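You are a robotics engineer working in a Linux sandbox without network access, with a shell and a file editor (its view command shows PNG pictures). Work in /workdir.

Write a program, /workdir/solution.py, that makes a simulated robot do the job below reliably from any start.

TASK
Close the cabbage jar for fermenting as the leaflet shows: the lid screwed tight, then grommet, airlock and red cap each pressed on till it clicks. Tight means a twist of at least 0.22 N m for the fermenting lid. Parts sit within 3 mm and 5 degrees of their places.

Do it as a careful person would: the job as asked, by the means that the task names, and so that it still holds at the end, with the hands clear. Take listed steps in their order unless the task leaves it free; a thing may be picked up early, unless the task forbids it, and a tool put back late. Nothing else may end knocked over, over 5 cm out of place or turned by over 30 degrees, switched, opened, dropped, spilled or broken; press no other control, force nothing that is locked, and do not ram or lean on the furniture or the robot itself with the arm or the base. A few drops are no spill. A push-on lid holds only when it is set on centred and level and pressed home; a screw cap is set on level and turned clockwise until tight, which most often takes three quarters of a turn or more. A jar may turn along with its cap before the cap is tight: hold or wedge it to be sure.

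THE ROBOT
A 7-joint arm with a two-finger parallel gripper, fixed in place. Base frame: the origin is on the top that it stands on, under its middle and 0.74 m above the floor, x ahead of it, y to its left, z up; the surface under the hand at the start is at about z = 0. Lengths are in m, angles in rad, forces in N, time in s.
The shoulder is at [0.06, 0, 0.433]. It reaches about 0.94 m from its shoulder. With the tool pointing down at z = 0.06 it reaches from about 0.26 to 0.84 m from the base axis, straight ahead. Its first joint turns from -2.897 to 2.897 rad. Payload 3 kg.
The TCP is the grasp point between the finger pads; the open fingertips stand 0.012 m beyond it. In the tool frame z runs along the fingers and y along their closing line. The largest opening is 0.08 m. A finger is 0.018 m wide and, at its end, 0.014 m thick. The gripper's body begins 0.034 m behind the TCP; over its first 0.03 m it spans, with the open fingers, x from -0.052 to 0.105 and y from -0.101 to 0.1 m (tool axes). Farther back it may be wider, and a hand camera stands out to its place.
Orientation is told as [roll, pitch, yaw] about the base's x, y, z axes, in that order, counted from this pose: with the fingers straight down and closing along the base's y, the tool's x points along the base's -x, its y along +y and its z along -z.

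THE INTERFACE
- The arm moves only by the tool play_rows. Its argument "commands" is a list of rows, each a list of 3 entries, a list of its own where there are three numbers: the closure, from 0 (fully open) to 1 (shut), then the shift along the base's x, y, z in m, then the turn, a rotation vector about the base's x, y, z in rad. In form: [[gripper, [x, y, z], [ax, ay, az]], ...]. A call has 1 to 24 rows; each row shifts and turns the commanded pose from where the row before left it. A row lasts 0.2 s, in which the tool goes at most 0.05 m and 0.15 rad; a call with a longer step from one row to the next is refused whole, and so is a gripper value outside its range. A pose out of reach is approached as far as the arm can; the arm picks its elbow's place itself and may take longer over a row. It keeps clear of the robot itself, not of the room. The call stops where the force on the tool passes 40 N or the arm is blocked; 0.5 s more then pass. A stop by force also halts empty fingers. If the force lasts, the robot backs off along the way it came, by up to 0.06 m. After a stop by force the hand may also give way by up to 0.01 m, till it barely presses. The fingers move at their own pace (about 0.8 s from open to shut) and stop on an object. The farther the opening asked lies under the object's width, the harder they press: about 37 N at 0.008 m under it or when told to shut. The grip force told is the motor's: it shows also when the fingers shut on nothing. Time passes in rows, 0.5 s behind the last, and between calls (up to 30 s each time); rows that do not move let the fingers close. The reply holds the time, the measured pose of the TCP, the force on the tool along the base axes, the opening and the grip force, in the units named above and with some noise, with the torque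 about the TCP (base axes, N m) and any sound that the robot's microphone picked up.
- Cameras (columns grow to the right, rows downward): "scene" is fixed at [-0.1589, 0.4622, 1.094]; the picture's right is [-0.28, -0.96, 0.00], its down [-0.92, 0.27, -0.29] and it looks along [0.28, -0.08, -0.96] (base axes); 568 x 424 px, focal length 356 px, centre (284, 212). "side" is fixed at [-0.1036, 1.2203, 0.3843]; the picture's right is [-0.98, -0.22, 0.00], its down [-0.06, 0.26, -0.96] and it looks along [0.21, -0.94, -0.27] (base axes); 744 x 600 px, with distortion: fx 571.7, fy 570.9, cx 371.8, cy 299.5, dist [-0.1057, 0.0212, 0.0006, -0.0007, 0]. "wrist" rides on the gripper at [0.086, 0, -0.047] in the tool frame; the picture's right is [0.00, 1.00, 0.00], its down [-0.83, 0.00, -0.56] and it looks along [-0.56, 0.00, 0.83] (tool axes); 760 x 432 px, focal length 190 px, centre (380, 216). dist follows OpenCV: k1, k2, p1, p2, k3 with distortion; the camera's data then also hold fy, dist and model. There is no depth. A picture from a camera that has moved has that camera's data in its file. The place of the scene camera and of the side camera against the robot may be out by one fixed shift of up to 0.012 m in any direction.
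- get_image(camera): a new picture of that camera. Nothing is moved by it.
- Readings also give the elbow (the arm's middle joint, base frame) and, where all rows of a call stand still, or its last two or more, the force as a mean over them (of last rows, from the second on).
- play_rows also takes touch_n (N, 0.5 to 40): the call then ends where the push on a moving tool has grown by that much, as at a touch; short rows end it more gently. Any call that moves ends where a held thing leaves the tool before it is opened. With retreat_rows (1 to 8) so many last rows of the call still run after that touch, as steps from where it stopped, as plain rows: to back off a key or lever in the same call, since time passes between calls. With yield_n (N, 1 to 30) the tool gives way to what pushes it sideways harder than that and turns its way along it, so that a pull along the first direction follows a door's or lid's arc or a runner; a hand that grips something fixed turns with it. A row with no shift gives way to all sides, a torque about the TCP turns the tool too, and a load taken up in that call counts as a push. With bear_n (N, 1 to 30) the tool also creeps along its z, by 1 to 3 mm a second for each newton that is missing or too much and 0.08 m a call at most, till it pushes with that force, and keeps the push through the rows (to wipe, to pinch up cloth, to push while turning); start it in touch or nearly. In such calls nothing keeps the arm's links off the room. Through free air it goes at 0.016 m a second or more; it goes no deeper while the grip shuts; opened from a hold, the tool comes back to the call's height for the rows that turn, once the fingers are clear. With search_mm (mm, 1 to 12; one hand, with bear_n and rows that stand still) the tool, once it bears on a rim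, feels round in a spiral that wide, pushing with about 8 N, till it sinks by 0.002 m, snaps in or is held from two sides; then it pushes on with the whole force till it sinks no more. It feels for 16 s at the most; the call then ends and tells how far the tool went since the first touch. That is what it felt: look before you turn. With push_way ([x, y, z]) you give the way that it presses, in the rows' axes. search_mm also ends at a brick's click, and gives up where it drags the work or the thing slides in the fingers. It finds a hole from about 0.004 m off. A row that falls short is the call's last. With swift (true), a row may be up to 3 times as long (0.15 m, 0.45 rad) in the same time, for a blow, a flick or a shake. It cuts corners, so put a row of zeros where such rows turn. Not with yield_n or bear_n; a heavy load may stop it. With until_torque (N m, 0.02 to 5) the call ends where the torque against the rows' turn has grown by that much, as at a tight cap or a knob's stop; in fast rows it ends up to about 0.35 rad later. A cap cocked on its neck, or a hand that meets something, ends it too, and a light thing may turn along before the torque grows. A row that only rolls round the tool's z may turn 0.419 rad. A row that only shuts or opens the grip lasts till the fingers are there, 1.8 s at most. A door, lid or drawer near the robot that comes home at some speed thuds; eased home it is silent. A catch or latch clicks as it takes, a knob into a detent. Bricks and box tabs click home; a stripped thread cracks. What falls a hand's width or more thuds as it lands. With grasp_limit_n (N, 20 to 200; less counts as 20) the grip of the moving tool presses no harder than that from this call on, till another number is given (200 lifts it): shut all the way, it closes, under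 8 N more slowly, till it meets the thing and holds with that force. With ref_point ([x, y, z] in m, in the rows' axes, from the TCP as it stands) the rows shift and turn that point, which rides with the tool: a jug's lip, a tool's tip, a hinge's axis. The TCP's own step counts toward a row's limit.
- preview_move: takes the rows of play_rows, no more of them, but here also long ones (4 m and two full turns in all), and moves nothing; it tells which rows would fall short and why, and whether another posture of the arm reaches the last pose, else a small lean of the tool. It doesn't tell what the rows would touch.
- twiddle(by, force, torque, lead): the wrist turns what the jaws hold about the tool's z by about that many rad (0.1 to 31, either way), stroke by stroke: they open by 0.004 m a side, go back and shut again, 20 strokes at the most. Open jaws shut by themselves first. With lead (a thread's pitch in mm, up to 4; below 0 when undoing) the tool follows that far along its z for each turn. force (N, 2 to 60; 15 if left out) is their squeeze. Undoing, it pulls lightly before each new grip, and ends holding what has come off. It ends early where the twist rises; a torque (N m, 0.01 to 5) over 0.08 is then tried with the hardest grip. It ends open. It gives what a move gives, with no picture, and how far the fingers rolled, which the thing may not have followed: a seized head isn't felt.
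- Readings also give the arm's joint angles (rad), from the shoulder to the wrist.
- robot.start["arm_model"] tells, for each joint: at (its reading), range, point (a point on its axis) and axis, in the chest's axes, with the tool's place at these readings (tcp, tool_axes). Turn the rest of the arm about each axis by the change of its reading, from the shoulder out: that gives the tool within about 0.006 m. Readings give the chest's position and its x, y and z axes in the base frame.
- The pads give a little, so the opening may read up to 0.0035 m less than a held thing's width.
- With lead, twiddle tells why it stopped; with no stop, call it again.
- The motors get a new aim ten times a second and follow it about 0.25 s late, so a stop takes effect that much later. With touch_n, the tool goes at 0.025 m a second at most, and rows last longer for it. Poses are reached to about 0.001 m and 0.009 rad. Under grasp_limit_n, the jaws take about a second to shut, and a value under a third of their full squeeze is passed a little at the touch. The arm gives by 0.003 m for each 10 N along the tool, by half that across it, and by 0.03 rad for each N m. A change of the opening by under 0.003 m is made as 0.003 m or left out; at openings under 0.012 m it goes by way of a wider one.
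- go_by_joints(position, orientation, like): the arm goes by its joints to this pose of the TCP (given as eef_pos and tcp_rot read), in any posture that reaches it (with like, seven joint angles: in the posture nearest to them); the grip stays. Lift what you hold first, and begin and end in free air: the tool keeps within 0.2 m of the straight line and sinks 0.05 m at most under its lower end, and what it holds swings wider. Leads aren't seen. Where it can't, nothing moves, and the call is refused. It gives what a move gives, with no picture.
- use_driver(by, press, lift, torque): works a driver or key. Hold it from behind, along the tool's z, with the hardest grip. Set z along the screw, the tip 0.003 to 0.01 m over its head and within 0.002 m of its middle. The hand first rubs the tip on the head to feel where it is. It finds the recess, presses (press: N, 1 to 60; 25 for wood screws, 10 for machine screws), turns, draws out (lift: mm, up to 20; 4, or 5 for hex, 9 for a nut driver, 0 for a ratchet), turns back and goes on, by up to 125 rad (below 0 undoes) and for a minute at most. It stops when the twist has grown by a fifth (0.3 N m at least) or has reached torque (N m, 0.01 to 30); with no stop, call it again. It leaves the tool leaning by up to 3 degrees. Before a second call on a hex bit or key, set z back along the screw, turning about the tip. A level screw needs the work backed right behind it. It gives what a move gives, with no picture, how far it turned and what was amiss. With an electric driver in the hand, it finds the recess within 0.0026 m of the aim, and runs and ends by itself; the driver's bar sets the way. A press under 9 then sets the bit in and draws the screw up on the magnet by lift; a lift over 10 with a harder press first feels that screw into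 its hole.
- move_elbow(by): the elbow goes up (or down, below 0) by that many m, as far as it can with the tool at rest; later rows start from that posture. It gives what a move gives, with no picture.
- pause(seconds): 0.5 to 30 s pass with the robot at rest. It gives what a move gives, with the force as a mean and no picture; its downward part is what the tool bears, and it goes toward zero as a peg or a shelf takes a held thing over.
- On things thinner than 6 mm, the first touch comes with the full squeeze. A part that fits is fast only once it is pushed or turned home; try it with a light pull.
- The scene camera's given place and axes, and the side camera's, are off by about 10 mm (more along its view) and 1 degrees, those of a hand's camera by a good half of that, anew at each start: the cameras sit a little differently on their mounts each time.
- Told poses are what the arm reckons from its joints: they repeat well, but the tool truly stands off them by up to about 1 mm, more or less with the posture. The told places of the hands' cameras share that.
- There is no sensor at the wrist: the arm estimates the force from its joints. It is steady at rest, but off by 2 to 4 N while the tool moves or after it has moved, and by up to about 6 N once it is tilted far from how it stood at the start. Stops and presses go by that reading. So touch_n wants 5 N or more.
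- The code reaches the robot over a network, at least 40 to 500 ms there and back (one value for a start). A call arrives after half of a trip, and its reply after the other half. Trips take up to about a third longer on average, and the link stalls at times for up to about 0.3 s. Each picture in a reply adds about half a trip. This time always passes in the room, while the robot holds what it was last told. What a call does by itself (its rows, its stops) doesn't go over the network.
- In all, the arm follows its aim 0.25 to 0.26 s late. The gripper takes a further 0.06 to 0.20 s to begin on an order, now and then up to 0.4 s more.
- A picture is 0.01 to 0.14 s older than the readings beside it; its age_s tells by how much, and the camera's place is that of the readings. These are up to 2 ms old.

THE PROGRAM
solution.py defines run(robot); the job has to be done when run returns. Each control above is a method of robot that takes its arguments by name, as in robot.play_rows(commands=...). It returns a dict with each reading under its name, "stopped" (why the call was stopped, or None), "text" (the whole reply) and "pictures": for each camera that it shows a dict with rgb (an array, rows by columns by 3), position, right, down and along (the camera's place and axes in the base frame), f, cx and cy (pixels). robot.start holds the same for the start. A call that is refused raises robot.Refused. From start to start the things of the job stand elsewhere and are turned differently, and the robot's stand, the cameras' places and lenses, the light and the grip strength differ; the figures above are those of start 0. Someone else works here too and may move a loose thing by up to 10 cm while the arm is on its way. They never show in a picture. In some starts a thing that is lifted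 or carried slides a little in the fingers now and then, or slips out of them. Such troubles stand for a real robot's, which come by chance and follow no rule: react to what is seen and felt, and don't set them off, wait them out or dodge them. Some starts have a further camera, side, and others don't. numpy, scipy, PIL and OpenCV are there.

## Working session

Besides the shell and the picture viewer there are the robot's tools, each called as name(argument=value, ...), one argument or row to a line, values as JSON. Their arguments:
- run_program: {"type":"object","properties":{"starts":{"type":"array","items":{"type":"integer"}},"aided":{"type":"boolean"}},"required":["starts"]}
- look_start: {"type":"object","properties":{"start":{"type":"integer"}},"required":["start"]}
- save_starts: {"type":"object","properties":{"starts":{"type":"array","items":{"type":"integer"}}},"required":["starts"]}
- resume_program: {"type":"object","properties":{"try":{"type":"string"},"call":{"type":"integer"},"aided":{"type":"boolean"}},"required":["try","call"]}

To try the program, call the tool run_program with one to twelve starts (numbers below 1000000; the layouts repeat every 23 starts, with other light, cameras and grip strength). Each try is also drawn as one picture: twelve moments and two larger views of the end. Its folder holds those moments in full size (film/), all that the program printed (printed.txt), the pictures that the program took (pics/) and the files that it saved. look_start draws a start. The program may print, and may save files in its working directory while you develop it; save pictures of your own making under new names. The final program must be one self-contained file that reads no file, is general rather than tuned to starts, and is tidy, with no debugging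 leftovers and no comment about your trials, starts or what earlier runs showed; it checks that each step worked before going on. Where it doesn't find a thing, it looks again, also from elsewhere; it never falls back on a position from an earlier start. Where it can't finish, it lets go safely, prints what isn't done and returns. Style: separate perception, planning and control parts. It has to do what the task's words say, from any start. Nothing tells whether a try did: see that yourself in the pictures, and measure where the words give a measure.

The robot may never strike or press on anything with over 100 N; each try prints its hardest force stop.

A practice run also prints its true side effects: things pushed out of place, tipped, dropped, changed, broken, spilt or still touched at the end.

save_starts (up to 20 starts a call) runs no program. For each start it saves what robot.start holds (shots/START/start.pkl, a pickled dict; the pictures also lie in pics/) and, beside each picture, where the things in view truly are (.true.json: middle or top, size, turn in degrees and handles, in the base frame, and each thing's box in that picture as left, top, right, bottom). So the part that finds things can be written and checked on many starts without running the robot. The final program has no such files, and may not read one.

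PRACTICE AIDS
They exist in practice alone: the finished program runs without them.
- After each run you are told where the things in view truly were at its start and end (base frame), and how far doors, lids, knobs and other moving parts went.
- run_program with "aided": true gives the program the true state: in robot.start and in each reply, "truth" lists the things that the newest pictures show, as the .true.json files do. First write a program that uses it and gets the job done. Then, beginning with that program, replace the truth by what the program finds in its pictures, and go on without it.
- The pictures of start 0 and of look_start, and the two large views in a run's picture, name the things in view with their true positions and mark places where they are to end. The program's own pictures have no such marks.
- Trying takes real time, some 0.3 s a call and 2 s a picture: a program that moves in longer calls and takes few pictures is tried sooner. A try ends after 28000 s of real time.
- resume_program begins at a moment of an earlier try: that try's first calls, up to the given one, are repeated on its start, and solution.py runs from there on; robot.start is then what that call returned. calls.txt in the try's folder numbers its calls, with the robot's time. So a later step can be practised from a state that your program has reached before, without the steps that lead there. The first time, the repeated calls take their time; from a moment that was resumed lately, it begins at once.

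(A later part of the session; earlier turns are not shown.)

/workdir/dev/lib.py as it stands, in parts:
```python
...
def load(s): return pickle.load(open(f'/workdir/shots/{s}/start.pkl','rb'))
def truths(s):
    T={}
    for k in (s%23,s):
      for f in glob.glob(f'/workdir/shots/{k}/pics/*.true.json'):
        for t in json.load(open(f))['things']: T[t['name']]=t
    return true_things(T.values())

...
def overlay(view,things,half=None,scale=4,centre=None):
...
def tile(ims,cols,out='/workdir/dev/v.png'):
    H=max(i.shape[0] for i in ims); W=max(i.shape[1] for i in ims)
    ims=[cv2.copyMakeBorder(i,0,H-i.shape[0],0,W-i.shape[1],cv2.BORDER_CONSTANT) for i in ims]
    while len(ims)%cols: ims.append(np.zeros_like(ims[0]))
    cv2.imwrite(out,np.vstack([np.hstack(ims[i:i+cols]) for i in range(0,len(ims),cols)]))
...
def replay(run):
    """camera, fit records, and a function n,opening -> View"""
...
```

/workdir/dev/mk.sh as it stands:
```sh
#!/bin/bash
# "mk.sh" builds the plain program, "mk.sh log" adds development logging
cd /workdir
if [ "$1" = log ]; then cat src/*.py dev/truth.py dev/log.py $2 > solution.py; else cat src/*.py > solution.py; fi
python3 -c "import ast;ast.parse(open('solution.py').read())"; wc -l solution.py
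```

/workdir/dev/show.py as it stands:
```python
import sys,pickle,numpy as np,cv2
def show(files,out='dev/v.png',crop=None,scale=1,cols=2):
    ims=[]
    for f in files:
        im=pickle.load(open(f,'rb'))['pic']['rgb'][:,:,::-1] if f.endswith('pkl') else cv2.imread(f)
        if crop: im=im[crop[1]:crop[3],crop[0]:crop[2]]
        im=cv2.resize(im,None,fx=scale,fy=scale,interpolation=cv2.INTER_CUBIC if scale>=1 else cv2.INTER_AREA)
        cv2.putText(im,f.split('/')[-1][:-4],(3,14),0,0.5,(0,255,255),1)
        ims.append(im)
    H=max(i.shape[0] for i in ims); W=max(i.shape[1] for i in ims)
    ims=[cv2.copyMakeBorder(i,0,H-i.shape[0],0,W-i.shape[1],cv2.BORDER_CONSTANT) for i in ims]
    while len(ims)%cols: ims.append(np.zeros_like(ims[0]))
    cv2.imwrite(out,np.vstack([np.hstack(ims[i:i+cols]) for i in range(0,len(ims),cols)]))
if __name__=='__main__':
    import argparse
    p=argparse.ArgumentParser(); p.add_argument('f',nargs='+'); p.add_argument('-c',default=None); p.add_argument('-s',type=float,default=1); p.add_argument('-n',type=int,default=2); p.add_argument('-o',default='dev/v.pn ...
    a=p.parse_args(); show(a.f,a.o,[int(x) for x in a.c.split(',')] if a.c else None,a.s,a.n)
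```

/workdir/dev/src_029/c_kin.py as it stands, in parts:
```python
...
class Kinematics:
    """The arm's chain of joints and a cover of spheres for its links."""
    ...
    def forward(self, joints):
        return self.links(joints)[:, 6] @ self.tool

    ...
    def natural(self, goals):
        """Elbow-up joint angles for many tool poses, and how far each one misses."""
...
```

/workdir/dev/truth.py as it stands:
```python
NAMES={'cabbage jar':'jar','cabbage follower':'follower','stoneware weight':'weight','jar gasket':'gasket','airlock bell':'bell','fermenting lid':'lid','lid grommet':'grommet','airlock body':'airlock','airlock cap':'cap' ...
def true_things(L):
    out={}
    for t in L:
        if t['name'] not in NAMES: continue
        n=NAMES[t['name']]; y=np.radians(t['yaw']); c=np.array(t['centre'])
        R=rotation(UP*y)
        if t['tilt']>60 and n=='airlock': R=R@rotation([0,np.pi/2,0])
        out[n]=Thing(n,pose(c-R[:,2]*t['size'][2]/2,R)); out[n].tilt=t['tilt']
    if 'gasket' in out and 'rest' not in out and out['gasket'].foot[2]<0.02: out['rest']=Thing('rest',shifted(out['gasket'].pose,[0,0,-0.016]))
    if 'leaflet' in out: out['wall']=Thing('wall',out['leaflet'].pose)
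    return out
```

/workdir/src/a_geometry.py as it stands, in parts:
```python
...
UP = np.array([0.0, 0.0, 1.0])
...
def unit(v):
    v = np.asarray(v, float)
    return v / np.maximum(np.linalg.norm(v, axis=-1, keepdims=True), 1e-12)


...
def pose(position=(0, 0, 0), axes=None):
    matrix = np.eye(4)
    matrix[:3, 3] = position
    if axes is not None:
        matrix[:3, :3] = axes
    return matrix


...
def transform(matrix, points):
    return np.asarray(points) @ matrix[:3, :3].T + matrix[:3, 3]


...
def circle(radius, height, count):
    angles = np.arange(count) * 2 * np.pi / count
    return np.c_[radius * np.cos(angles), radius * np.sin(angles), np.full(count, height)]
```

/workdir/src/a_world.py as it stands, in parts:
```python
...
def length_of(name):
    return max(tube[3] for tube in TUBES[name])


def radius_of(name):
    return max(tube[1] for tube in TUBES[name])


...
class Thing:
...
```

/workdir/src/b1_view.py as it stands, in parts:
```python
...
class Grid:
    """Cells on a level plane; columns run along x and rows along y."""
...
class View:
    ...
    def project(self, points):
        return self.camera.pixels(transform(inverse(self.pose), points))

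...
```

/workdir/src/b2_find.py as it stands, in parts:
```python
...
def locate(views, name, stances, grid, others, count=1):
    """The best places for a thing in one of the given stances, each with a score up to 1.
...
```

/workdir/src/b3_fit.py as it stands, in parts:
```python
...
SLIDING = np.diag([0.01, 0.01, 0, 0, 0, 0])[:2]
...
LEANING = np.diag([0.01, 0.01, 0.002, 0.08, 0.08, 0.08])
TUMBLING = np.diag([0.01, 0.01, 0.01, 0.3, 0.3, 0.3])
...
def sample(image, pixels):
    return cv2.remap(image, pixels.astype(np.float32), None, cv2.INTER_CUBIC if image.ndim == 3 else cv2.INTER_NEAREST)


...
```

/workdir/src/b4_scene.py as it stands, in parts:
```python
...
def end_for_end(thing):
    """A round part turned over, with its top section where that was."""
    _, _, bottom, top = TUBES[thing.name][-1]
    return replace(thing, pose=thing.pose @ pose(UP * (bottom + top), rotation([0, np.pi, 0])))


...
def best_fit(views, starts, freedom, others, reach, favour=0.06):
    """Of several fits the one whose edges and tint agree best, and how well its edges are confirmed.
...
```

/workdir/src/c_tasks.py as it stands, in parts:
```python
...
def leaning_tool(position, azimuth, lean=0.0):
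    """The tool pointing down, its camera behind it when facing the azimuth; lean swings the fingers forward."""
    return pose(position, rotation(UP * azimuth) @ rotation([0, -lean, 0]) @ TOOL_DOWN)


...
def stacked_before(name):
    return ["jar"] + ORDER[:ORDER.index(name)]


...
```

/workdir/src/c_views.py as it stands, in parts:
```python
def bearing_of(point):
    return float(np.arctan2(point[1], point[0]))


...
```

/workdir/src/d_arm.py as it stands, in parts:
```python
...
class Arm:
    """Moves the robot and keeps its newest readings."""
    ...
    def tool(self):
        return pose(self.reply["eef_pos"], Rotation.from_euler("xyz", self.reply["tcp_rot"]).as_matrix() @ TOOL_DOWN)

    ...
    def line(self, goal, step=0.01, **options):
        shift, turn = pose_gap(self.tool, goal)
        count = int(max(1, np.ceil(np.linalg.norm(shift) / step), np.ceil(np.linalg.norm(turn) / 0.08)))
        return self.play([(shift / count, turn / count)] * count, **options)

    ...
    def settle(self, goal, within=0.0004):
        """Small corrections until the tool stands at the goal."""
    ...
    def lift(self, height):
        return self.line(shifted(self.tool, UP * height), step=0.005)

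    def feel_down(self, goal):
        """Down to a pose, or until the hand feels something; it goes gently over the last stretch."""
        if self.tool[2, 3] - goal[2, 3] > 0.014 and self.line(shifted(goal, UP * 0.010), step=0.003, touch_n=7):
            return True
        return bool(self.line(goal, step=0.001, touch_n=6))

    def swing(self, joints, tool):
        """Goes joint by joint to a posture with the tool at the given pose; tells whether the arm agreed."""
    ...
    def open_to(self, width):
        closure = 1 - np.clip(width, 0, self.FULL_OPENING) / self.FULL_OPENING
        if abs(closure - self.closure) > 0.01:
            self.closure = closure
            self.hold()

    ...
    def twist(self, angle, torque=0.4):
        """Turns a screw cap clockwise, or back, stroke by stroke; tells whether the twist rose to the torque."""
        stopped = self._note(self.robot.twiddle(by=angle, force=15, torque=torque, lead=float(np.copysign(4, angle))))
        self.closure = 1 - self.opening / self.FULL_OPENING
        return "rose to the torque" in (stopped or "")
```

```bash
cd /workdir; cat dev/pics.sh; cat dev/ov.py; grep -v "^ *$" runs/054_start13/printed.txt | cut -c1-190 | awk '/take bell/{f=1} f' | head -70
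```

```text
#!/bin/bash
# pics.sh RUN "n n n" [show options]: the n-th wrist pictures of a run
r=$1; F=($(ls /workdir/runs/$r/pics/*_wrist.png | sort -V)); L=""; for n in $2; do L="$L ${F[$n]}"; done; shift 2; echo $L | xargs -n1 basename | tr '\n' ' '; python3 /workdir/dev/show.py $L "$@"
# ov.py RUN NAME pic pic ... : overlay of the last fit of NAME in those pictures
exec(open('/workdir/dev/lib.py').read())
cam,rec,view=replay(sys.argv[1]); name=sys.argv[2]; ims=[]
import os
half=int(os.environ.get('HALF',60)); sc=int(os.environ.get('SC',4))
for n in map(int,sys.argv[3:]):
    rs=[r for r in rec if r['things'][0][0]==name and n in [v[0] for v in r['views']]]
    r=max(rs,key=lambda r:np.nan_to_num(r['conf'][0])); v=view(*[v for v in r['views'] if v[0]==n][0])
    ims.append(overlay(v,[Thing(name,r['out'][0])],half,sc))
tile(ims,3)
take bell t 834.6 [ 0.5101 -0.0125  0.2831]
  pic 72 fit bell 1 conf 0.88 moved [0.5 0.1 0. ] err [ 0.5  0.7 -0.5] tilt 0/0 w 0.0412
  pic 73 fit bell 1 conf 0.72 moved [ 0.8 -0.4  0. ] err [ 1.3  1.3 -0.5] tilt 0/0 w 0.0203
   HEARD thud t 868.0 [0.4682, 0.2446, 0.1497] [2.2, 1.8, 0.7]
bell: FORCED DROP
recover bell t 869.7 [0.4682 0.2446 0.1497]
find_again bell t 873.5 [0.4681 0.2445 0.1992]
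  pic 76 fallen bell (array([0.556, 0.317, 0.01 ]), 'err [0.6 1.2 0.3] tilt 90/89')
  pic 79 fallen bell (array([0.555, 0.317, 0.012]), 'err [-0.1  0.9  2.1] tilt 92/89')
take bell t 913.5 [0.5557 0.3175 0.0706]
  pic 80 fit bell 1 conf 0.91 moved [ 0.8  0.5 -0.1] err [0.7 1.5 2. ] tilt 91/89 w 0.0410
  pic 81 fit bell 1 conf 0.86 moved [-0.5  0.9 -0.3] err [1.2 1.4 1.8] tilt 89/90 w 0.0188
set_on_jar bell t 943.2 [0.5649 0.3242 0.0881]
  pic 82 fit bell 1 conf 0.91 moved [-6.9  1.  -8.9] err [-2.2  0.8 -4.1] tilt 0/175 w 0.0188
  pic 82 stack airlock conf [0.74] moved [-1.2 -0.2  0. ] err [-0.4  0.6  0. ] tilt 0/0
  pic 83 fit bell 1 conf 0.91 moved [-0.6  0.4 -0.7] err [-2.5  1.7 -4.6] tilt 0/175 w 0.0188
  pic 83 stack airlock conf [0.87] moved [-0.1  0.7  0. ] err [-0.5  1.2  0. ] tilt 0/0
let_go t 968.4 [ 0.5216 -0.0135  0.2577]
inspect bell t 972.0 [ 0.5216 -0.0135  0.3014]
  pic 85 top_shown 0.95
press_home bell t 986.2 [ 0.5083 -0.0116  0.285 ]
take cap t 986.2 [ 0.5083 -0.0116  0.285 ]
  pic 86 fit cap 1 conf 0.86 moved [ 0.2 -0.3  0. ] err [ 0.3 -0.3  0. ] tilt 0/0 w 0.0619
  pic 87 fit cap 1 conf 0.89 moved [-0.3 -0.3  0. ] err [ 1.1  0.4 -0. ] tilt 0/0 w 0.0412
   HEARD thud t 1019.4 [0.4651, 0.2427, 0.1395] [1.8, 2.4, 2.5]
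cap: FORCED DROP
recover cap t 1021.1 [0.4651 0.2427 0.1395]
find_again cap t 1025.0 [0.4643 0.2422 0.1894]
  pic 90 fallen cap (array([0.459, 0.24 , 0.006]), 'err [0.7 1.5 0. ] tilt 0/0')
  pic 93 fallen cap (array([0.459, 0.239, 0.006]), 'err [0.8 1.1 0. ] tilt 0/0')
take cap t 1062.6 [0.4588 0.2394 0.0771]
  pic 94 fit cap 1 conf 0.90 moved [-0.2 -0.1  0. ] err [0.6 1.  0. ] tilt 0/0 w 0.0616
  pic 95 fit cap 1 conf 0.88 moved [0.4 0.  0. ] err [-0.  0. -0.] tilt 0/0 w 0.0409
set_on_jar cap t 1094.6 [0.4581 0.2391 0.0851]
  pic 96 fit cap 1 conf 0.85 moved [0.3 0.1 0.2] err [0.4 1.  0.4] tilt 0/0 w 0.0407
  pic 96 stack airlock conf [0.89] moved [ 1.4 -0.1  0. ] err [1.  1.1 0. ] tilt 0/0
  pic 97 fit cap 1 conf 0.85 moved [0.3 0.1 0.1] err [0.2 0.9 0.1] tilt 0/0 w 0.0407
  pic 97 stack airlock conf [0.8] moved [ 0.3 -0.   0. ] err [1.3 1.1 0. ] tilt 0/0
   stop t 1113.7 [0.5106, -0.0126, 0.2632] [3.1, 2.4, 2.0] stopped in row 5: the force on the tool changed by as much as was aske
   stop t 1120.2 [0.512, -0.0132, 0.2633] [4.3, 1.9, 2.3] stopped in row 4: the force on the tool changed by as much as was aske
   stop t 1125.4 [0.5109, -0.0114, 0.2631] [1.6, 1.1, 1.8] stopped in row 3: the force on the tool changed by as much as was aske
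   stop t 1131.7 [0.5092, -0.0107, 0.2634] [1.6, 2.8, 1.4] stopped in row 4: the force on the tool changed by as much as was aske
   stop t 1138.3 [0.5087, -0.0122, 0.2633] [1.7, 1.4, 1.4] stopped in row 5: the force on the tool changed by as much as was aske
   stop t 1145.0 [0.5103, -0.0132, 0.2634] [2.1, 1.6, 2.3] stopped in row 6: the force on the tool changed by as much as was aske
   stop t 1151.6 [0.5105, -0.0146, 0.2634] [0.1, 3.2, 1.2] stopped in row 5: the force on the tool changed by as much as was aske
cap: it caught on an edge
recover cap t 1152.7 [ 0.5093 -0.0144  0.2669]
find_jar_again cap t 1155.4 [ 0.5097 -0.0147  0.3174]
  pic 99 stack airlock conf [0.75] moved [-1.3 -0.8  0. ] err [-0.   0.3  0. ] tilt 0/0
set_on_jar cap t 1166.2 [ 0.5104 -0.0116  0.3046]
  pic 100 fit cap 1 conf 0.75 moved [ 0.9  0.9 -1.4] err [ 2.   1.5 -0.7] tilt 0/2 w 0.0405
  pic 100 stack airlock conf [0.89] moved [1.1 0.8 0. ] err [1.1 1.1 0. ] tilt 0/0
  pic 101 fit cap 1 conf 0.76 moved [0.1 0.3 0.1] err [ 1.2  1.8 -1. ] tilt 0/2 w 0.0405
  pic 101 stack airlock conf [0.85] moved [-0.1  0.3  0. ] err [1.  1.3 0. ] tilt 0/0
   stop t 1178.8 [0.5084, -0.0141, 0.2654] [2.9, 1.3, 2.5] stopped in row 5: the force on the tool changed by as much as was aske
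   stop t 1185.6 [0.5105, -0.0132, 0.2656] [1.9, 1.1, 4.5] stopped in row 5: the force on the tool changed by as much as was aske
   stop t 1192.0 [0.5095, -0.0123, 0.2653] [2.8, 1.9, 3.7] stopped in row 4: the force on the tool changed by as much as was aske
   stop t 1198.6 [0.5084, -0.0123, 0.2653] [1.2, 2.5, 2.9] stopped in row 5: the force on the tool changed by as much as was aske
   stop t 1204.9 [0.5076, -0.0135, 0.2655] [3.0, 3.3, 3.5] stopped in row 4: the force on the tool changed by as much as was aske
   stop t 1211.5 [0.5084, -0.0151, 0.2654] [1.3, 0.6, 1.8] stopped in row 5: the force on the tool changed by as much as was aske
   stop t 1217.9 [0.5094, -0.0145, 0.2653] [1.0, 1.5, 3.1] stopped in row 4: the force on the tool changed by as much as was aske
cap: it caught on an edge
recover cap t 1219.0 [ 0.5089 -0.0154  0.2696]
set_down t 1221.8 [ 0.5083 -0.015   0.3194]
  pic 102 fit cap 1 conf 0.81 moved [ 0.2 -0.4  0.4] err [ 0.7  2.3 -0. ] tilt 0/2 w 0.0405
   stop t 1234.1 [0.4604, 0.2366, 0.0157] [-1.0, 0.3, 1.8] stopped in row 10: the force on the tool changed by as much as was ask
let_go t 1234.1 [0.4604 0.2366 0.0157]
find_again cap t 1238.9 [0.4594 0.2366 0.0866]
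  pic 105 fallen cap (array([0.461, 0.238, 0.006]), 'err [-0.2  0.6  0. ] tilt 0/0')
  pic 108 fallen cap (array([0.461, 0.238, 0.006]), 'err [0.  0.6 0. ] tilt 0/0')
```

```bash
cd /workdir; cat > /tmp/b1.py <<'E'
exec(open('/workdir/dev/lib.py').read())
ims=[]
for run,ns in (('054_start3',[95,96,97,98,99,100]),('054_start13',[77,78,79,80,81,82])):
    cam,rec,view=replay(run)
    for n in ns:
        rs=[r for r in rec if r['things'][0][0]=='bell' and max(v[0] for v in r['views'])>=max(n,ns[3])]
        r=rs[0]; t=Thing('bell',r['out'][0]); v=view(n,0.08)
        c=v.project(t.middle); half=32; scale=5
        M=np.array([[scale,0,-scale*(c[0]-half)],[0,scale,-scale*(c[1]-half)]])
        im=np.clip(cv2.warpAffine(v.rgb,M,(2*half*scale,)*2,flags=cv2.INTER_CUBIC),0,255).astype(np.uint8)[:,:,::-1].copy()
        p=v.project(t.foot+t.axis*0.045); cv2.circle(im,tuple((M@[*p,1]).round().astype(int)),4,(0,0,255),-1)
        ims.append(im)
tile(ims,6)
E
python3 /tmp/b1.py
```

```text
(no output)
```

View /workdir/dev/v.png

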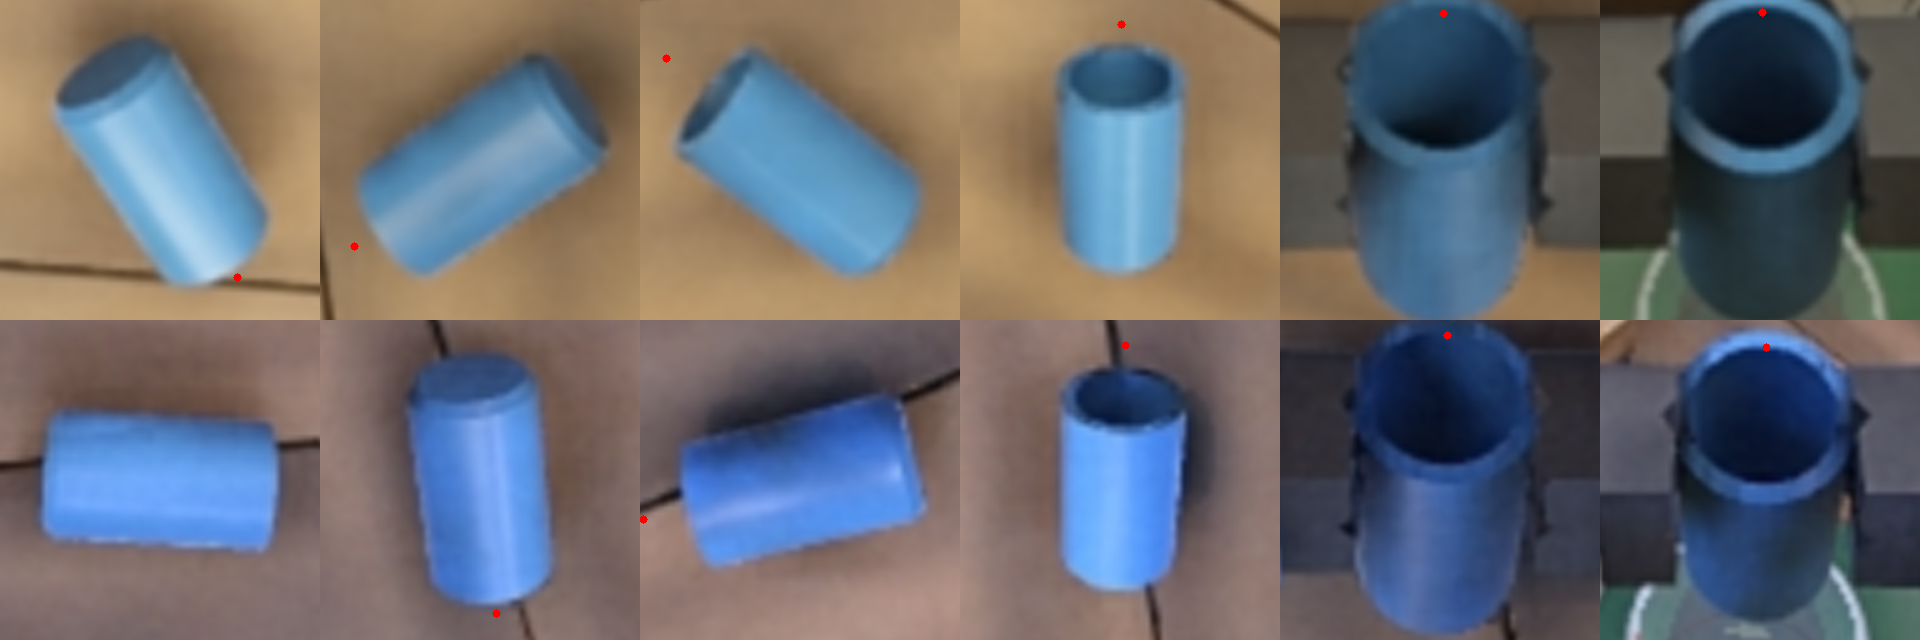

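```bash
cd /workdir; cat > /tmp/b2.py <<'E'
exec(open('/workdir/dev/lib.py').read())
def une(view,thing,shares):
    disc = np.vstack([circle(share * radius_of(thing.name), length_of(thing.name), 16) for share in shares])
    pixels = view.project(transform(thing.pose, disc))[None]
    return np.log(sample(view.rgb, pixels).mean(2) + 12).std()
for run,groups in (('054_start3',[[95,96,97],[98],[99],[110,111,112],[113],[114]]),('054_start13',[[77,78,79],[80],[81]])):
    cam,rec,view=replay(run)
    for ns in groups:
        rs=[r for r in rec if r['things'][0][0]=='bell' and max(v[0] for v in r['views'])>=max(ns)]
        t=Thing('bell',rs[0]['out'][0]); V=[view(n,rs[0]['views'][0][1] if len(ns)==1 else 0.08) for n in ns]
        if len(ns)>1: t=best_fit(V,[t],TUMBLING,[],0.004)[0]
        for lab,c in (('open',t),('closed',end_for_end(t))):
            for v in V:
                d=unit(v.eye-c.foot-c.axis*0.035)@c.axis
                if d>0.1: print(run,v.n,lab,'dot %.2f'%d,'%.3f %.3f %.3f'%(une(v,c,(.3,.6,.8)),une(v,c,(.2,.4,.6)),une(v,c,(.15,.3,.5))))
E
python3 /tmp/b2.py; cat /tmp/ff.py | head -40
```

```text
054_start3 97 open dot 0.21 0.130 0.120 0.109
054_start3 95 closed dot 0.42 0.211 0.156 0.111
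054_start3 96 closed dot 0.26 0.177 0.164 0.151
054_start3 98 open dot 0.56 0.122 0.113 0.084
054_start3 99 open dot 0.84 0.248 0.241 0.202
054_start3 111 closed dot 0.47 0.199 0.120 0.055
054_start3 113 open dot 0.53 0.151 0.116 0.094
054_start3 114 open dot 0.81 0.226 0.209 0.168
054_start13 78 closed dot 0.46 0.165 0.100 0.056
054_start13 80 open dot 0.54 0.181 0.171 0.142
054_start13 81 open dot 0.83 0.276 0.250 0.230
exec(open('/workdir/dev/lib.py').read())
np.set_printoptions(precision=0,suppress=True,linewidth=200)
for s in map(int,sys.argv[1:]):
    cam,rec,view=replay(f'052_start{s}'); o=[]
    for d in pickle.load(open(f'runs/052_start{s}/drops.pkl','rb')):
        u=d['truth']; name=d['name']
        if not u or u['centre'][2]<0: continue
        V=[view(n,0.08) for n in d['views']]; others=[Thing(k,p) for k,p in d['things'].items() if k[-1]!='_']
        t=find_fallen(V,name,Grid(d['near'],0.17,0.002),others)
        o.append('%s z%.0f %d° -> %s'%(name,u['centre'][2]*1000,u['tilt'],t and '%.0fmm %.0f°'%(np.linalg.norm(t.middle-u['centre'])*1000,np.degrees(tilt_of(t.pose)))))
    print(s,' | '.join(o),flush=True)
```

```bash
cd /workdir; grep -v "^ *$" runs/054_start18/printed.txt | cut -c1-200 | awk '/take lid/{f=1} f' | head -60; grep -n "twiddle" runs/054_start18/calls.txt | cut -c1-300 | head
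```

```text
take lid t 418.6 [ 0.4037 -0.1022  0.2099]
  pic 46 fit lid 1 conf 0.64 moved [-0.4  0.8  0. ] err [-0.4  0.5 -0.4] tilt 0/0 w 0.0580
  pic 47 fit lid 1 conf 0.62 moved [0.6 0.1 0. ] err [-0.9  0.7 -0.4] tilt 0/0 w 0.0377
set_on_jar lid t 441.7 [ 0.2817 -0.3034  0.1094]
  pic 48 fit lid 1 conf 0.63 moved [ 0.5  0.4 -0.2] err [ 0.   0.8 -0.4] tilt 0/0 w 0.0377
  pic 48 stack jar conf [nan] moved [0. 0. 0.] err [-0.7  0.7  0. ] tilt 0/0
  pic 49 fit lid 1 conf 0.65 moved [-0.2 -0.3  0.2] err [-0.2  0.8 -0.3] tilt 0/0 w 0.0377
  pic 49 stack jar conf [nan] moved [0. 0. 0.] err [-0.7  0.7  0. ] tilt 0/0
   stop t 459.8 [0.3539, -0.09, 0.1791] [1.6, -3.1, -1.8] stopped in row 6: the force on the tool changed by as much as was aske
let_go t 459.8 [ 0.3539 -0.09    0.1791]
inspect lid t 463.2 [ 0.3529 -0.0898  0.2113]
  pic 51 fit lid 1 conf 0.56 moved [ 0.4 -0.2 -0.3] err [-0.3  0.5 -0.7] tilt 0/0 w 0.0798
screw_lid t 473.4 [ 0.4038 -0.1025  0.237 ]
   REFUSED [ 0.46 -0.37 -0.94  2.88 -0.82  0.58 -2.19] [ 0.83 -0.51 -1.43  2.93 -1.09  0.58 -2.88]
   stop t 498.2 [0.3526, -0.0893, 0.1741] [1.2, -2.0, -0.7] stopped in row 12: the force on the tool changed by as much as was ask
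   stop t 514.1 [0.3476, -0.0915, 0.1778] [-11.1, -2.7, 9.0] the force on the tool passed its limit at 40 N (the readings are from 
   stop t 515.2 [0.3481, -0.091, 0.1777] [-2.3, -6.8, -2.0] stopped in row 2: the force on the tool changed by as much as was aske
   stop t 521.4 [0.3375, -0.1004, 0.177] [-1.0, -0.8, 0.1] the force on the tool passed its limit at 40 N (the readings are from 
   stop t 522.5 [0.3374, -0.1004, 0.1768] [-0.7, -0.4, -1.6] stopped in row 2: the force on the tool changed by as much as was aske
   stop t 527.8 [0.333, -0.1021, 0.1771] [-2.4, -3.2, -0.2] the force on the tool passed its limit at 40 N (the readings are from 
   stop t 528.9 [0.333, -0.1016, 0.177] [-0.1, -1.9, 0.3] stopped in row 2: the force on the tool changed by as much as was aske
   stop t 533.8 [0.3262, -0.0994, 0.1792] [-5.3, 0.5, -0.4] the force on the tool passed its limit at 40 N (the readings are from 
   stop t 534.9 [0.3267, -0.0994, 0.179] [-6.9, 1.5, 6.3] stopped in row 2: the force on the tool changed by as much as was aske
   stop t 568.3 [0.3236, -0.0932, 0.1695] [0.6, -1.0, 0.5] stopped in row 6: the force on the tool changed by as much as was aske
   stop t 574.0 [0.3185, -0.091, 0.1724] [-2.6, 0.7, 2.8] the force on the tool passed its limit at 40 N (the readings are from 
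   stop t 575.0 [0.3186, -0.0911, 0.1723] [0.4, -2.5, -3.5] stopped in row 1: the force on the tool changed by as much as was aske
lid: it does not get tight
recover lid t 576.0 [ 0.3186 -0.0909  0.175 ]
find_jar_again lid t 580.2 [ 0.3185 -0.0907  0.2246]
  pic 53 stack jar conf [0.11] moved [-0.6 -0.5  0. ] err [32.1 -0.9  0. ] tilt 0/0
  find lid None
  find gasket None
  find weight None
  find jar None
  pic 53 fit lid 1 conf 0.05 moved [ 2.5  0.6 -0.2] err [35.2  0.2  4.4] tilt 1/0 w 0.0798
  pic 53 fit lid 9 conf 0.07 moved [-7.1 -3.   6.8] err [28.1 -2.8 11.3] tilt 4/0 w 0.0798
find_again lid t 592.4 [ 0.4039 -0.1023  0.2369]
  pic 56 fallen lid None
  pic 64 fallen lid None
  pic 67 fallen lid None
  pic 70 fallen lid None
lid: it is not in sight
recover lid t 699.3 [0.5096 0.4803 0.2204]
find_again lid t 703.1 [0.5093 0.4804 0.2696]
  pic 73 fallen lid None
  pic 81 fallen lid None
  pic 84 fallen lid None
  pic 87 fallen lid None
lid: it is not in sight
recover lid t 797.6 [0.6603 0.2313 0.2204]
find_again lid t 801.4 [0.6604 0.2317 0.2697]
  pic 90 fallen lid None
  pic 98 fallen lid None
  pic 101 fallen lid None
  pic 104 fallen lid None
lid: it is not in sight
recover lid t 896.1 [0.6595 0.2347 0.2202]
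find_again lid t 899.6 [0.6591 0.2347 0.2699]
  pic 107 fallen lid None
  pic 115 fallen lid None
294:294 514.1 s twiddle
297:297 521.4 s twiddle
300:300 527.8 s twiddle
303:303 533.8 s twiddle
306:306 565.0 s twiddle
310:310 574.0 s twiddle
```

```bash
cd /workdir; sed -n 270,296p runs/054_start18/calls.txt | cut -c1-120; cat > /tmp/k.py <<'E'
exec(open('/workdir/dev/lib.py').read())
np.set_printoptions(precision=3,suppress=True,linewidth=200)
for s in range(23):
    S=load(s); K=Kinematics(S); W=truths(s); j=W['jar'].foot
    d=np.linalg.norm((j-K.shoulder)[:2])
    if d>0.36: continue
    K.high=K.high+[0,0,0,0.2,0,0,0]
    goals=[leaning_tool([j[0],j[1],z],bearing_of(j-K.shoulder)) for z in (0.168,0.177,0.204,0.24,0.27)]
    q,m=K.natural(goals)
    print(s,K.shoulder,'d %.3f'%d,'elbow',q[:,3],m.max().round(4),'lim',K.high[3]-0.2); print('    ',q[0])
print(K.low,K.high)
E
python3 /tmp/k.py
```

```text
270 457.8 s play_rows
271 459.8 s play_rows
272 461.0 s play_rows
273 463.2 s play_rows
274 464.6 s play_rows
275 466.6 s go_by_joints
276 467.8 s play_rows
277 468.1 s get_image
278 470.2 s go_by_joints
279 472.2 s go_by_joints
280 473.4 s play_rows
281 473.7 s get_image
282 475.4 s play_rows
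283 477.3 s go_by_joints
284 479.3 s go_by_joints
285 481.9 s go_by_joints
286 484.0 s go_by_joints
287 486.2 s go_by_joints
288 488.3 s go_by_joints
289 490.4 s go_by_joints
290 492.6 s go_by_joints
291 494.7 s go_by_joints
292 498.2 s play_rows
293 499.2 s play_rows
294 514.1 s twiddle
295 515.2 s play_rows
296 516.3 s play_rows
8 [0.06  0.    0.433] d 0.329 elbow [2.93  2.936 2.948 2.95  2.939] 0.0 lim 3.03687
     [ 0.697  0.066 -0.     2.93  -0.001  0.146  0.   ]
16 [0.06  0.    0.433] d 0.344 elbow [2.885 2.89  2.902 2.904 2.893] 0.0 lim 3.03687
     [-0.604  0.092  0.     2.885  0.     0.165 -0.   ]
18 [0.06  0.    0.433] d 0.306 elbow [2.995 3.002 3.015 3.017 3.005] 0.0 lim 3.03687
     [-0.299  0.028 -0.     2.995  0.     0.118 -0.   ]
20 [0.06  0.    0.433] d 0.335 elbow [2.91  2.916 2.928 2.93  2.919] 0.0 lim 3.03687
     [ 0.259  0.078  0.     2.91   0.     0.154 -0.   ]
[-2.862 -1.728 -2.862  0.105 -2.862 -0.576 -3.648] [2.862 1.728 2.862 3.037 2.862 3.124 2.077]
```

```bash
cd /workdir; cat > dev/probe_tw.py <<'E'
def run(robot):
    np.set_printoptions(precision=3,suppress=True,linewidth=200)
    arm=Arm(robot); K=Kinematics(robot.start); K.high=K.high+[0,0,0,0.025,0,0,0]
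    j=np.array([0.3535,-0.0898,0]); b=bearing_of(j-K.shoulder)
    print('at',arm.tool[:3,3],arm.joints)
    arm.open_to(0.058)
    for z in (0.237,):
        goal=leaning_tool([j[0],j[1],z],b); q,m=K.natural([goal]); print('want',q[0],m)
        for jj in np.linspace(arm.joints,q[0],3)[1:]:
            print(arm.swing(jj,K.forward(jj)[0]),arm.tool[:3,3],arm.joints)
    for z in (0.22,0.204,0.19):
        arm.line(leaning_tool([j[0],j[1],z],b),step=0.004); arm.settle(leaning_tool([j[0],j[1],z],b)); print(arm.tool[:3,3],arm.joints)
    arm.feel_down(leaning_tool([j[0],j[1],0.16],b)); print(arm.tool[:3,3],arm.joints)
    arm.lift(0.003)
    for k in range(3):
        r=arm.twist(2*np.pi); print(r,arm.tool[:3,3],arm.joints,arm.reply['stopped'])
    arm.lift(0.03)
E
dev/mk.sh log dev/probe_tw.py
```

```text
1985 solution.py
```

resume_program(
  try="054_start18",
  call=281,
  aided=true,
)

```text
start 18: the program ran to its end; ended at 567 s after 20 calls; force stops 1, the hardest at 40 N; side effects: none; picture: runs/055_start18/film.png
truly, at the start (base frame, m): cabbage jar middle [0.353, -0.09, 0.075], turned 144.0 degrees; cabbage follower middle [0.565, 0.129, 0.023], turned -103.0 degrees; stoneware weight middle [0.473, 0.311, 0.014], turned -81.0 degrees; jar gasket middle [0.691, -0.084, 0.018], turned -166.0 degrees; airlock bell middle [0.028, -0.218, 0.018], turned -110.0 degrees; fermenting lid middle [0.281, -0.303, 0.019], turned 110.0 degrees; lid grommet middle [0.459, -0.227, 0.009], turned 1.0 degrees; airlock body middle [0.326, 0.128, 0.018], turned 148.0 degrees; airlock cap middle [0.067, -0.322, 0.006], turned -3.0 degrees; sauerkraut leaflet middle [0.399, -0.51, 0.133], turned -130.0 degrees; airlock block middle [0.177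, -0.191, 0.012], turned -135.0 degrees
truly, at the end (base frame, m): cabbage jar middle [0.352, -0.089, 0.075], turned 140.0 degrees; cabbage follower middle [0.352, -0.09, 0.115], turned -141.0 degrees; stoneware weight middle [0.352, -0.09, 0.111], turned -145.0 degrees; jar gasket middle [0.353, -0.089, 0.132], turned 28.0 degrees; airlock bell middle [0.028, -0.218, 0.018], turned -110.0 degrees; fermenting lid middle [0.352, -0.089, 0.153], turned -44.0 degrees; lid grommet middle [0.459, -0.227, 0.009], turned 1.0 degrees; airlock body middle [0.326, 0.128, 0.018], turned 148.0 degrees; airlock cap middle [0.067, -0.322, 0.006], turned -3.0 degrees; airlock block middle [0.177, -0.191, 0.012], turned -135.0 degrees; gasket rest middle [0.691, -0.083, 0.008], turned -166.0 degrees; sauerkraut leaflet middle [0.399, -0.51, 0.133], turned -130.0 degrees
at [ 0.404 -0.103  0.237] [-0.229 -0.112 -0.021  2.779 -0.328  0.606 -0.768]
want [-0.298 -0.302 -0.     3.016 -0.     0.427  0.   ] [0.]
True [ 0.379 -0.093  0.237] [-0.253 -0.208 -0.023  2.901 -0.171  0.511 -0.375]
True [ 0.353 -0.09   0.237] [-0.293 -0.304 -0.003  3.018 -0.016  0.428  0.016]
[ 0.353 -0.09   0.22 ] [-0.274 -0.227 -0.03   3.018  0.012  0.353 -0.023]
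[ 0.353 -0.089  0.204] [-0.291 -0.15  -0.007  3.011 -0.021  0.29   0.021]
[ 0.354 -0.09   0.19 ] [-0.281 -0.08  -0.017  3.009  0.003  0.213  0.   ]
   stop t 493.6 [0.3535, -0.0899, 0.1743] [-1.2, -1.5, -0.2] stopped in row 7: the force on the tool passed its limit at 40 N (the 
[ 0.353 -0.09   0.174] [-0.278 -0.002 -0.021  2.998  0.002  0.145 -0.007]
False [ 0.353 -0.09   0.173] [-0.237  0.005 -0.065  3.004 -0.026  0.124  0.019] None
   stop t 551.3 [0.3533, -0.0889, 0.1706] [-0.3, -1.3, -0.8] the twist at the wrist rose to the torque asked for
True [ 0.353 -0.089  0.171] [-0.246  0.014 -0.045  2.998  0.002  0.126 -0.822] the twist at the wrist rose to the torque asked for
   stop t 564.5 [0.3528, -0.0891, 0.1703] [-0.2, -0.3, -0.5] the twist at the wrist rose to the torque asked for
True [ 0.353 -0.089  0.17 ] [-0.246  0.016 -0.047  2.998  0.005  0.127 -0.824] the twist at the wrist rose to the torque asked for
```

```bash
cd /workdir; cat > /tmp/j.py <<'E'
exec(open('/workdir/dev/lib.py').read())
np.set_printoptions(precision=4,suppress=True,linewidth=200)
cam,rec,view=replay('054_start18')
V=[view(n,0.08) for n in (52,53)]
_,things=pickle.load(open('runs/054_start18/state.pkl','rb'))
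others=[Thing(k,p) for k,p in things.items() if k not in stacked_before('grommet')]
foot=things['jar'][:3,3]
for z in (0.134,0.137,0.140):
  for fr in (SLIDING,LEANING/2):
    pl=locate(V,'lid',[pose(UP*z)],Grid(foot,0.2,0.003),[o for o in others if o.name!='wall'],3)
    t,c=best_fit(V,[pl[0][0]],fr,others,0.006)
    print(z,[(p.foot,round(s,2)) for p,s in pl[:1]],t.foot,c)
tile([overlay(v,[t],150,2) for v in V],2)
E
python3 /tmp/j.py
```

```text
0.134 [(array([ 0.3198, -0.0895,  0.134 ]), 0.9)] [ 0.3201 -0.0892  0.134 ] 0.5980674087731547
0.134 [(array([ 0.3198, -0.0895,  0.134 ]), 0.9)] [ 0.3202 -0.0892  0.1342] 0.598910922917845
0.137 [(array([ 0.3198, -0.0895,  0.137 ]), 0.88)] [ 0.3208 -0.0891  0.137 ] 0.38627991408444523
0.137 [(array([ 0.3198, -0.0895,  0.137 ]), 0.88)] [ 0.3203 -0.0892  0.1345] 0.5987963880965188
0.14 [(array([ 0.3198, -0.0895,  0.14  ]), 0.86)] [ 0.3212 -0.089   0.14  ] 0.3037521765620698
0.14 [(array([ 0.3198, -0.0895,  0.14  ]), 0.86)] [ 0.3211 -0.0892  0.1369] 0.468816770003146
```

View /workdir/dev/v.png

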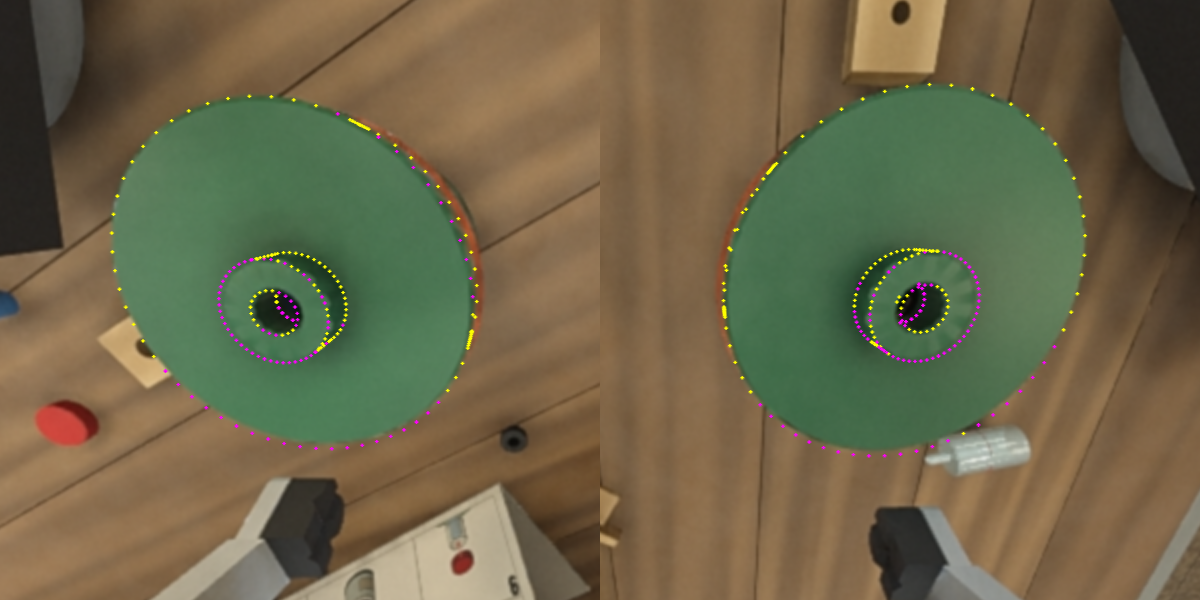

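```bash
cd /workdir; grep -v "^ *$" runs/054_start13/printed.txt | cut -c1-150 | awk '/pic 108/{f=1} f' | grep -v "  stop t" | head -70
```

```text
  pic 108 fallen cap (array([0.461, 0.238, 0.006]), 'err [0.  0.6 0. ] tilt 0/0')
take cap t 1276.9 [0.4609 0.237  0.0777]
  pic 109 fit cap 1 conf 0.92 moved [-0.1 -0.3  0. ] err [-0.1  0.3  0. ] tilt 0/0 w 0.0619
  pic 110 fit cap 1 conf 0.90 moved [-0.3  0.1  0. ] err [0.6 0.4 0. ] tilt 0/0 w 0.0412
set_on_jar cap t 1307.9 [0.4599 0.237  0.0856]
  pic 111 fit cap 1 conf 0.85 moved [ 0.2 -0.1  0.3] err [0.4 1.1 0.1] tilt 0/1 w 0.0412
  pic 111 stack airlock conf [0.79] moved [-0.5 -2.   0. ] err [ 0.4 -0.7  0. ] tilt 0/0
  pic 112 fit cap 1 conf 0.85 moved [-0.1  0.  -0.1] err [0.8 0.6 0. ] tilt 0/1 w 0.0412
  pic 112 stack airlock conf [0.78] moved [ 0.2 -0.1  0. ] err [ 0.6 -0.8  0. ] tilt 0/0
cap: it caught on an edge
recover cap t 1363.7 [ 0.5101 -0.0158  0.2663]
find_jar_again cap t 1366.4 [ 0.5096 -0.0156  0.3164]
  pic 114 stack airlock conf [0.77] moved [-0.6  0.9  0. ] err [0.  0.2 0. ] tilt 0/0
set_on_jar cap t 1374.3 [ 0.5096 -0.0135  0.3051]
  pic 115 fit cap 1 conf 0.84 moved [-0.1  0.3  3.6] err [0.7 0.4 0.2] tilt 0/1 w 0.0412
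  pic 115 stack airlock conf [0.77] moved [ 0.4 -0.9  0. ] err [ 0.4 -0.8  0. ] tilt 0/0
  pic 116 fit cap 1 conf 0.82 moved [ 0.  -0.3 -0.6] err [ 0.3  1.  -0.1] tilt 0/1 w 0.0412
  pic 116 stack airlock conf [0.78] moved [-0.2 -0.1  0. ] err [ 1.2 -0.9  0. ] tilt 0/0
cap: it caught on an edge
recover cap t 1433.9 [ 0.5097 -0.0158  0.2602]
set_down t 1436.6 [ 0.5096 -0.0161  0.3106]
cap: the arm finds no way there
recover cap t 1436.6 [ 0.5096 -0.0161  0.3106]
set_down t 1439.9 [ 0.5098 -0.0154  0.3599]
cap: the arm finds no way there
recover cap t 1439.9 [ 0.5098 -0.0154  0.3599]
set_down t 1442.9 [ 0.5094 -0.0156  0.4104]
cap: the arm finds no way there
Stopped: the cap did not get to its place. Not done: cap.
withdraw t 1442.9 [ 0.5094 -0.0156  0.4104]
set_down t 1446.0 [ 0.5094 -0.0158  0.4597]
let_go t 1462.9 [ 0.5105 -0.0155  0.2554]
pics 116 calls 813
                                                                                                                                                      
```

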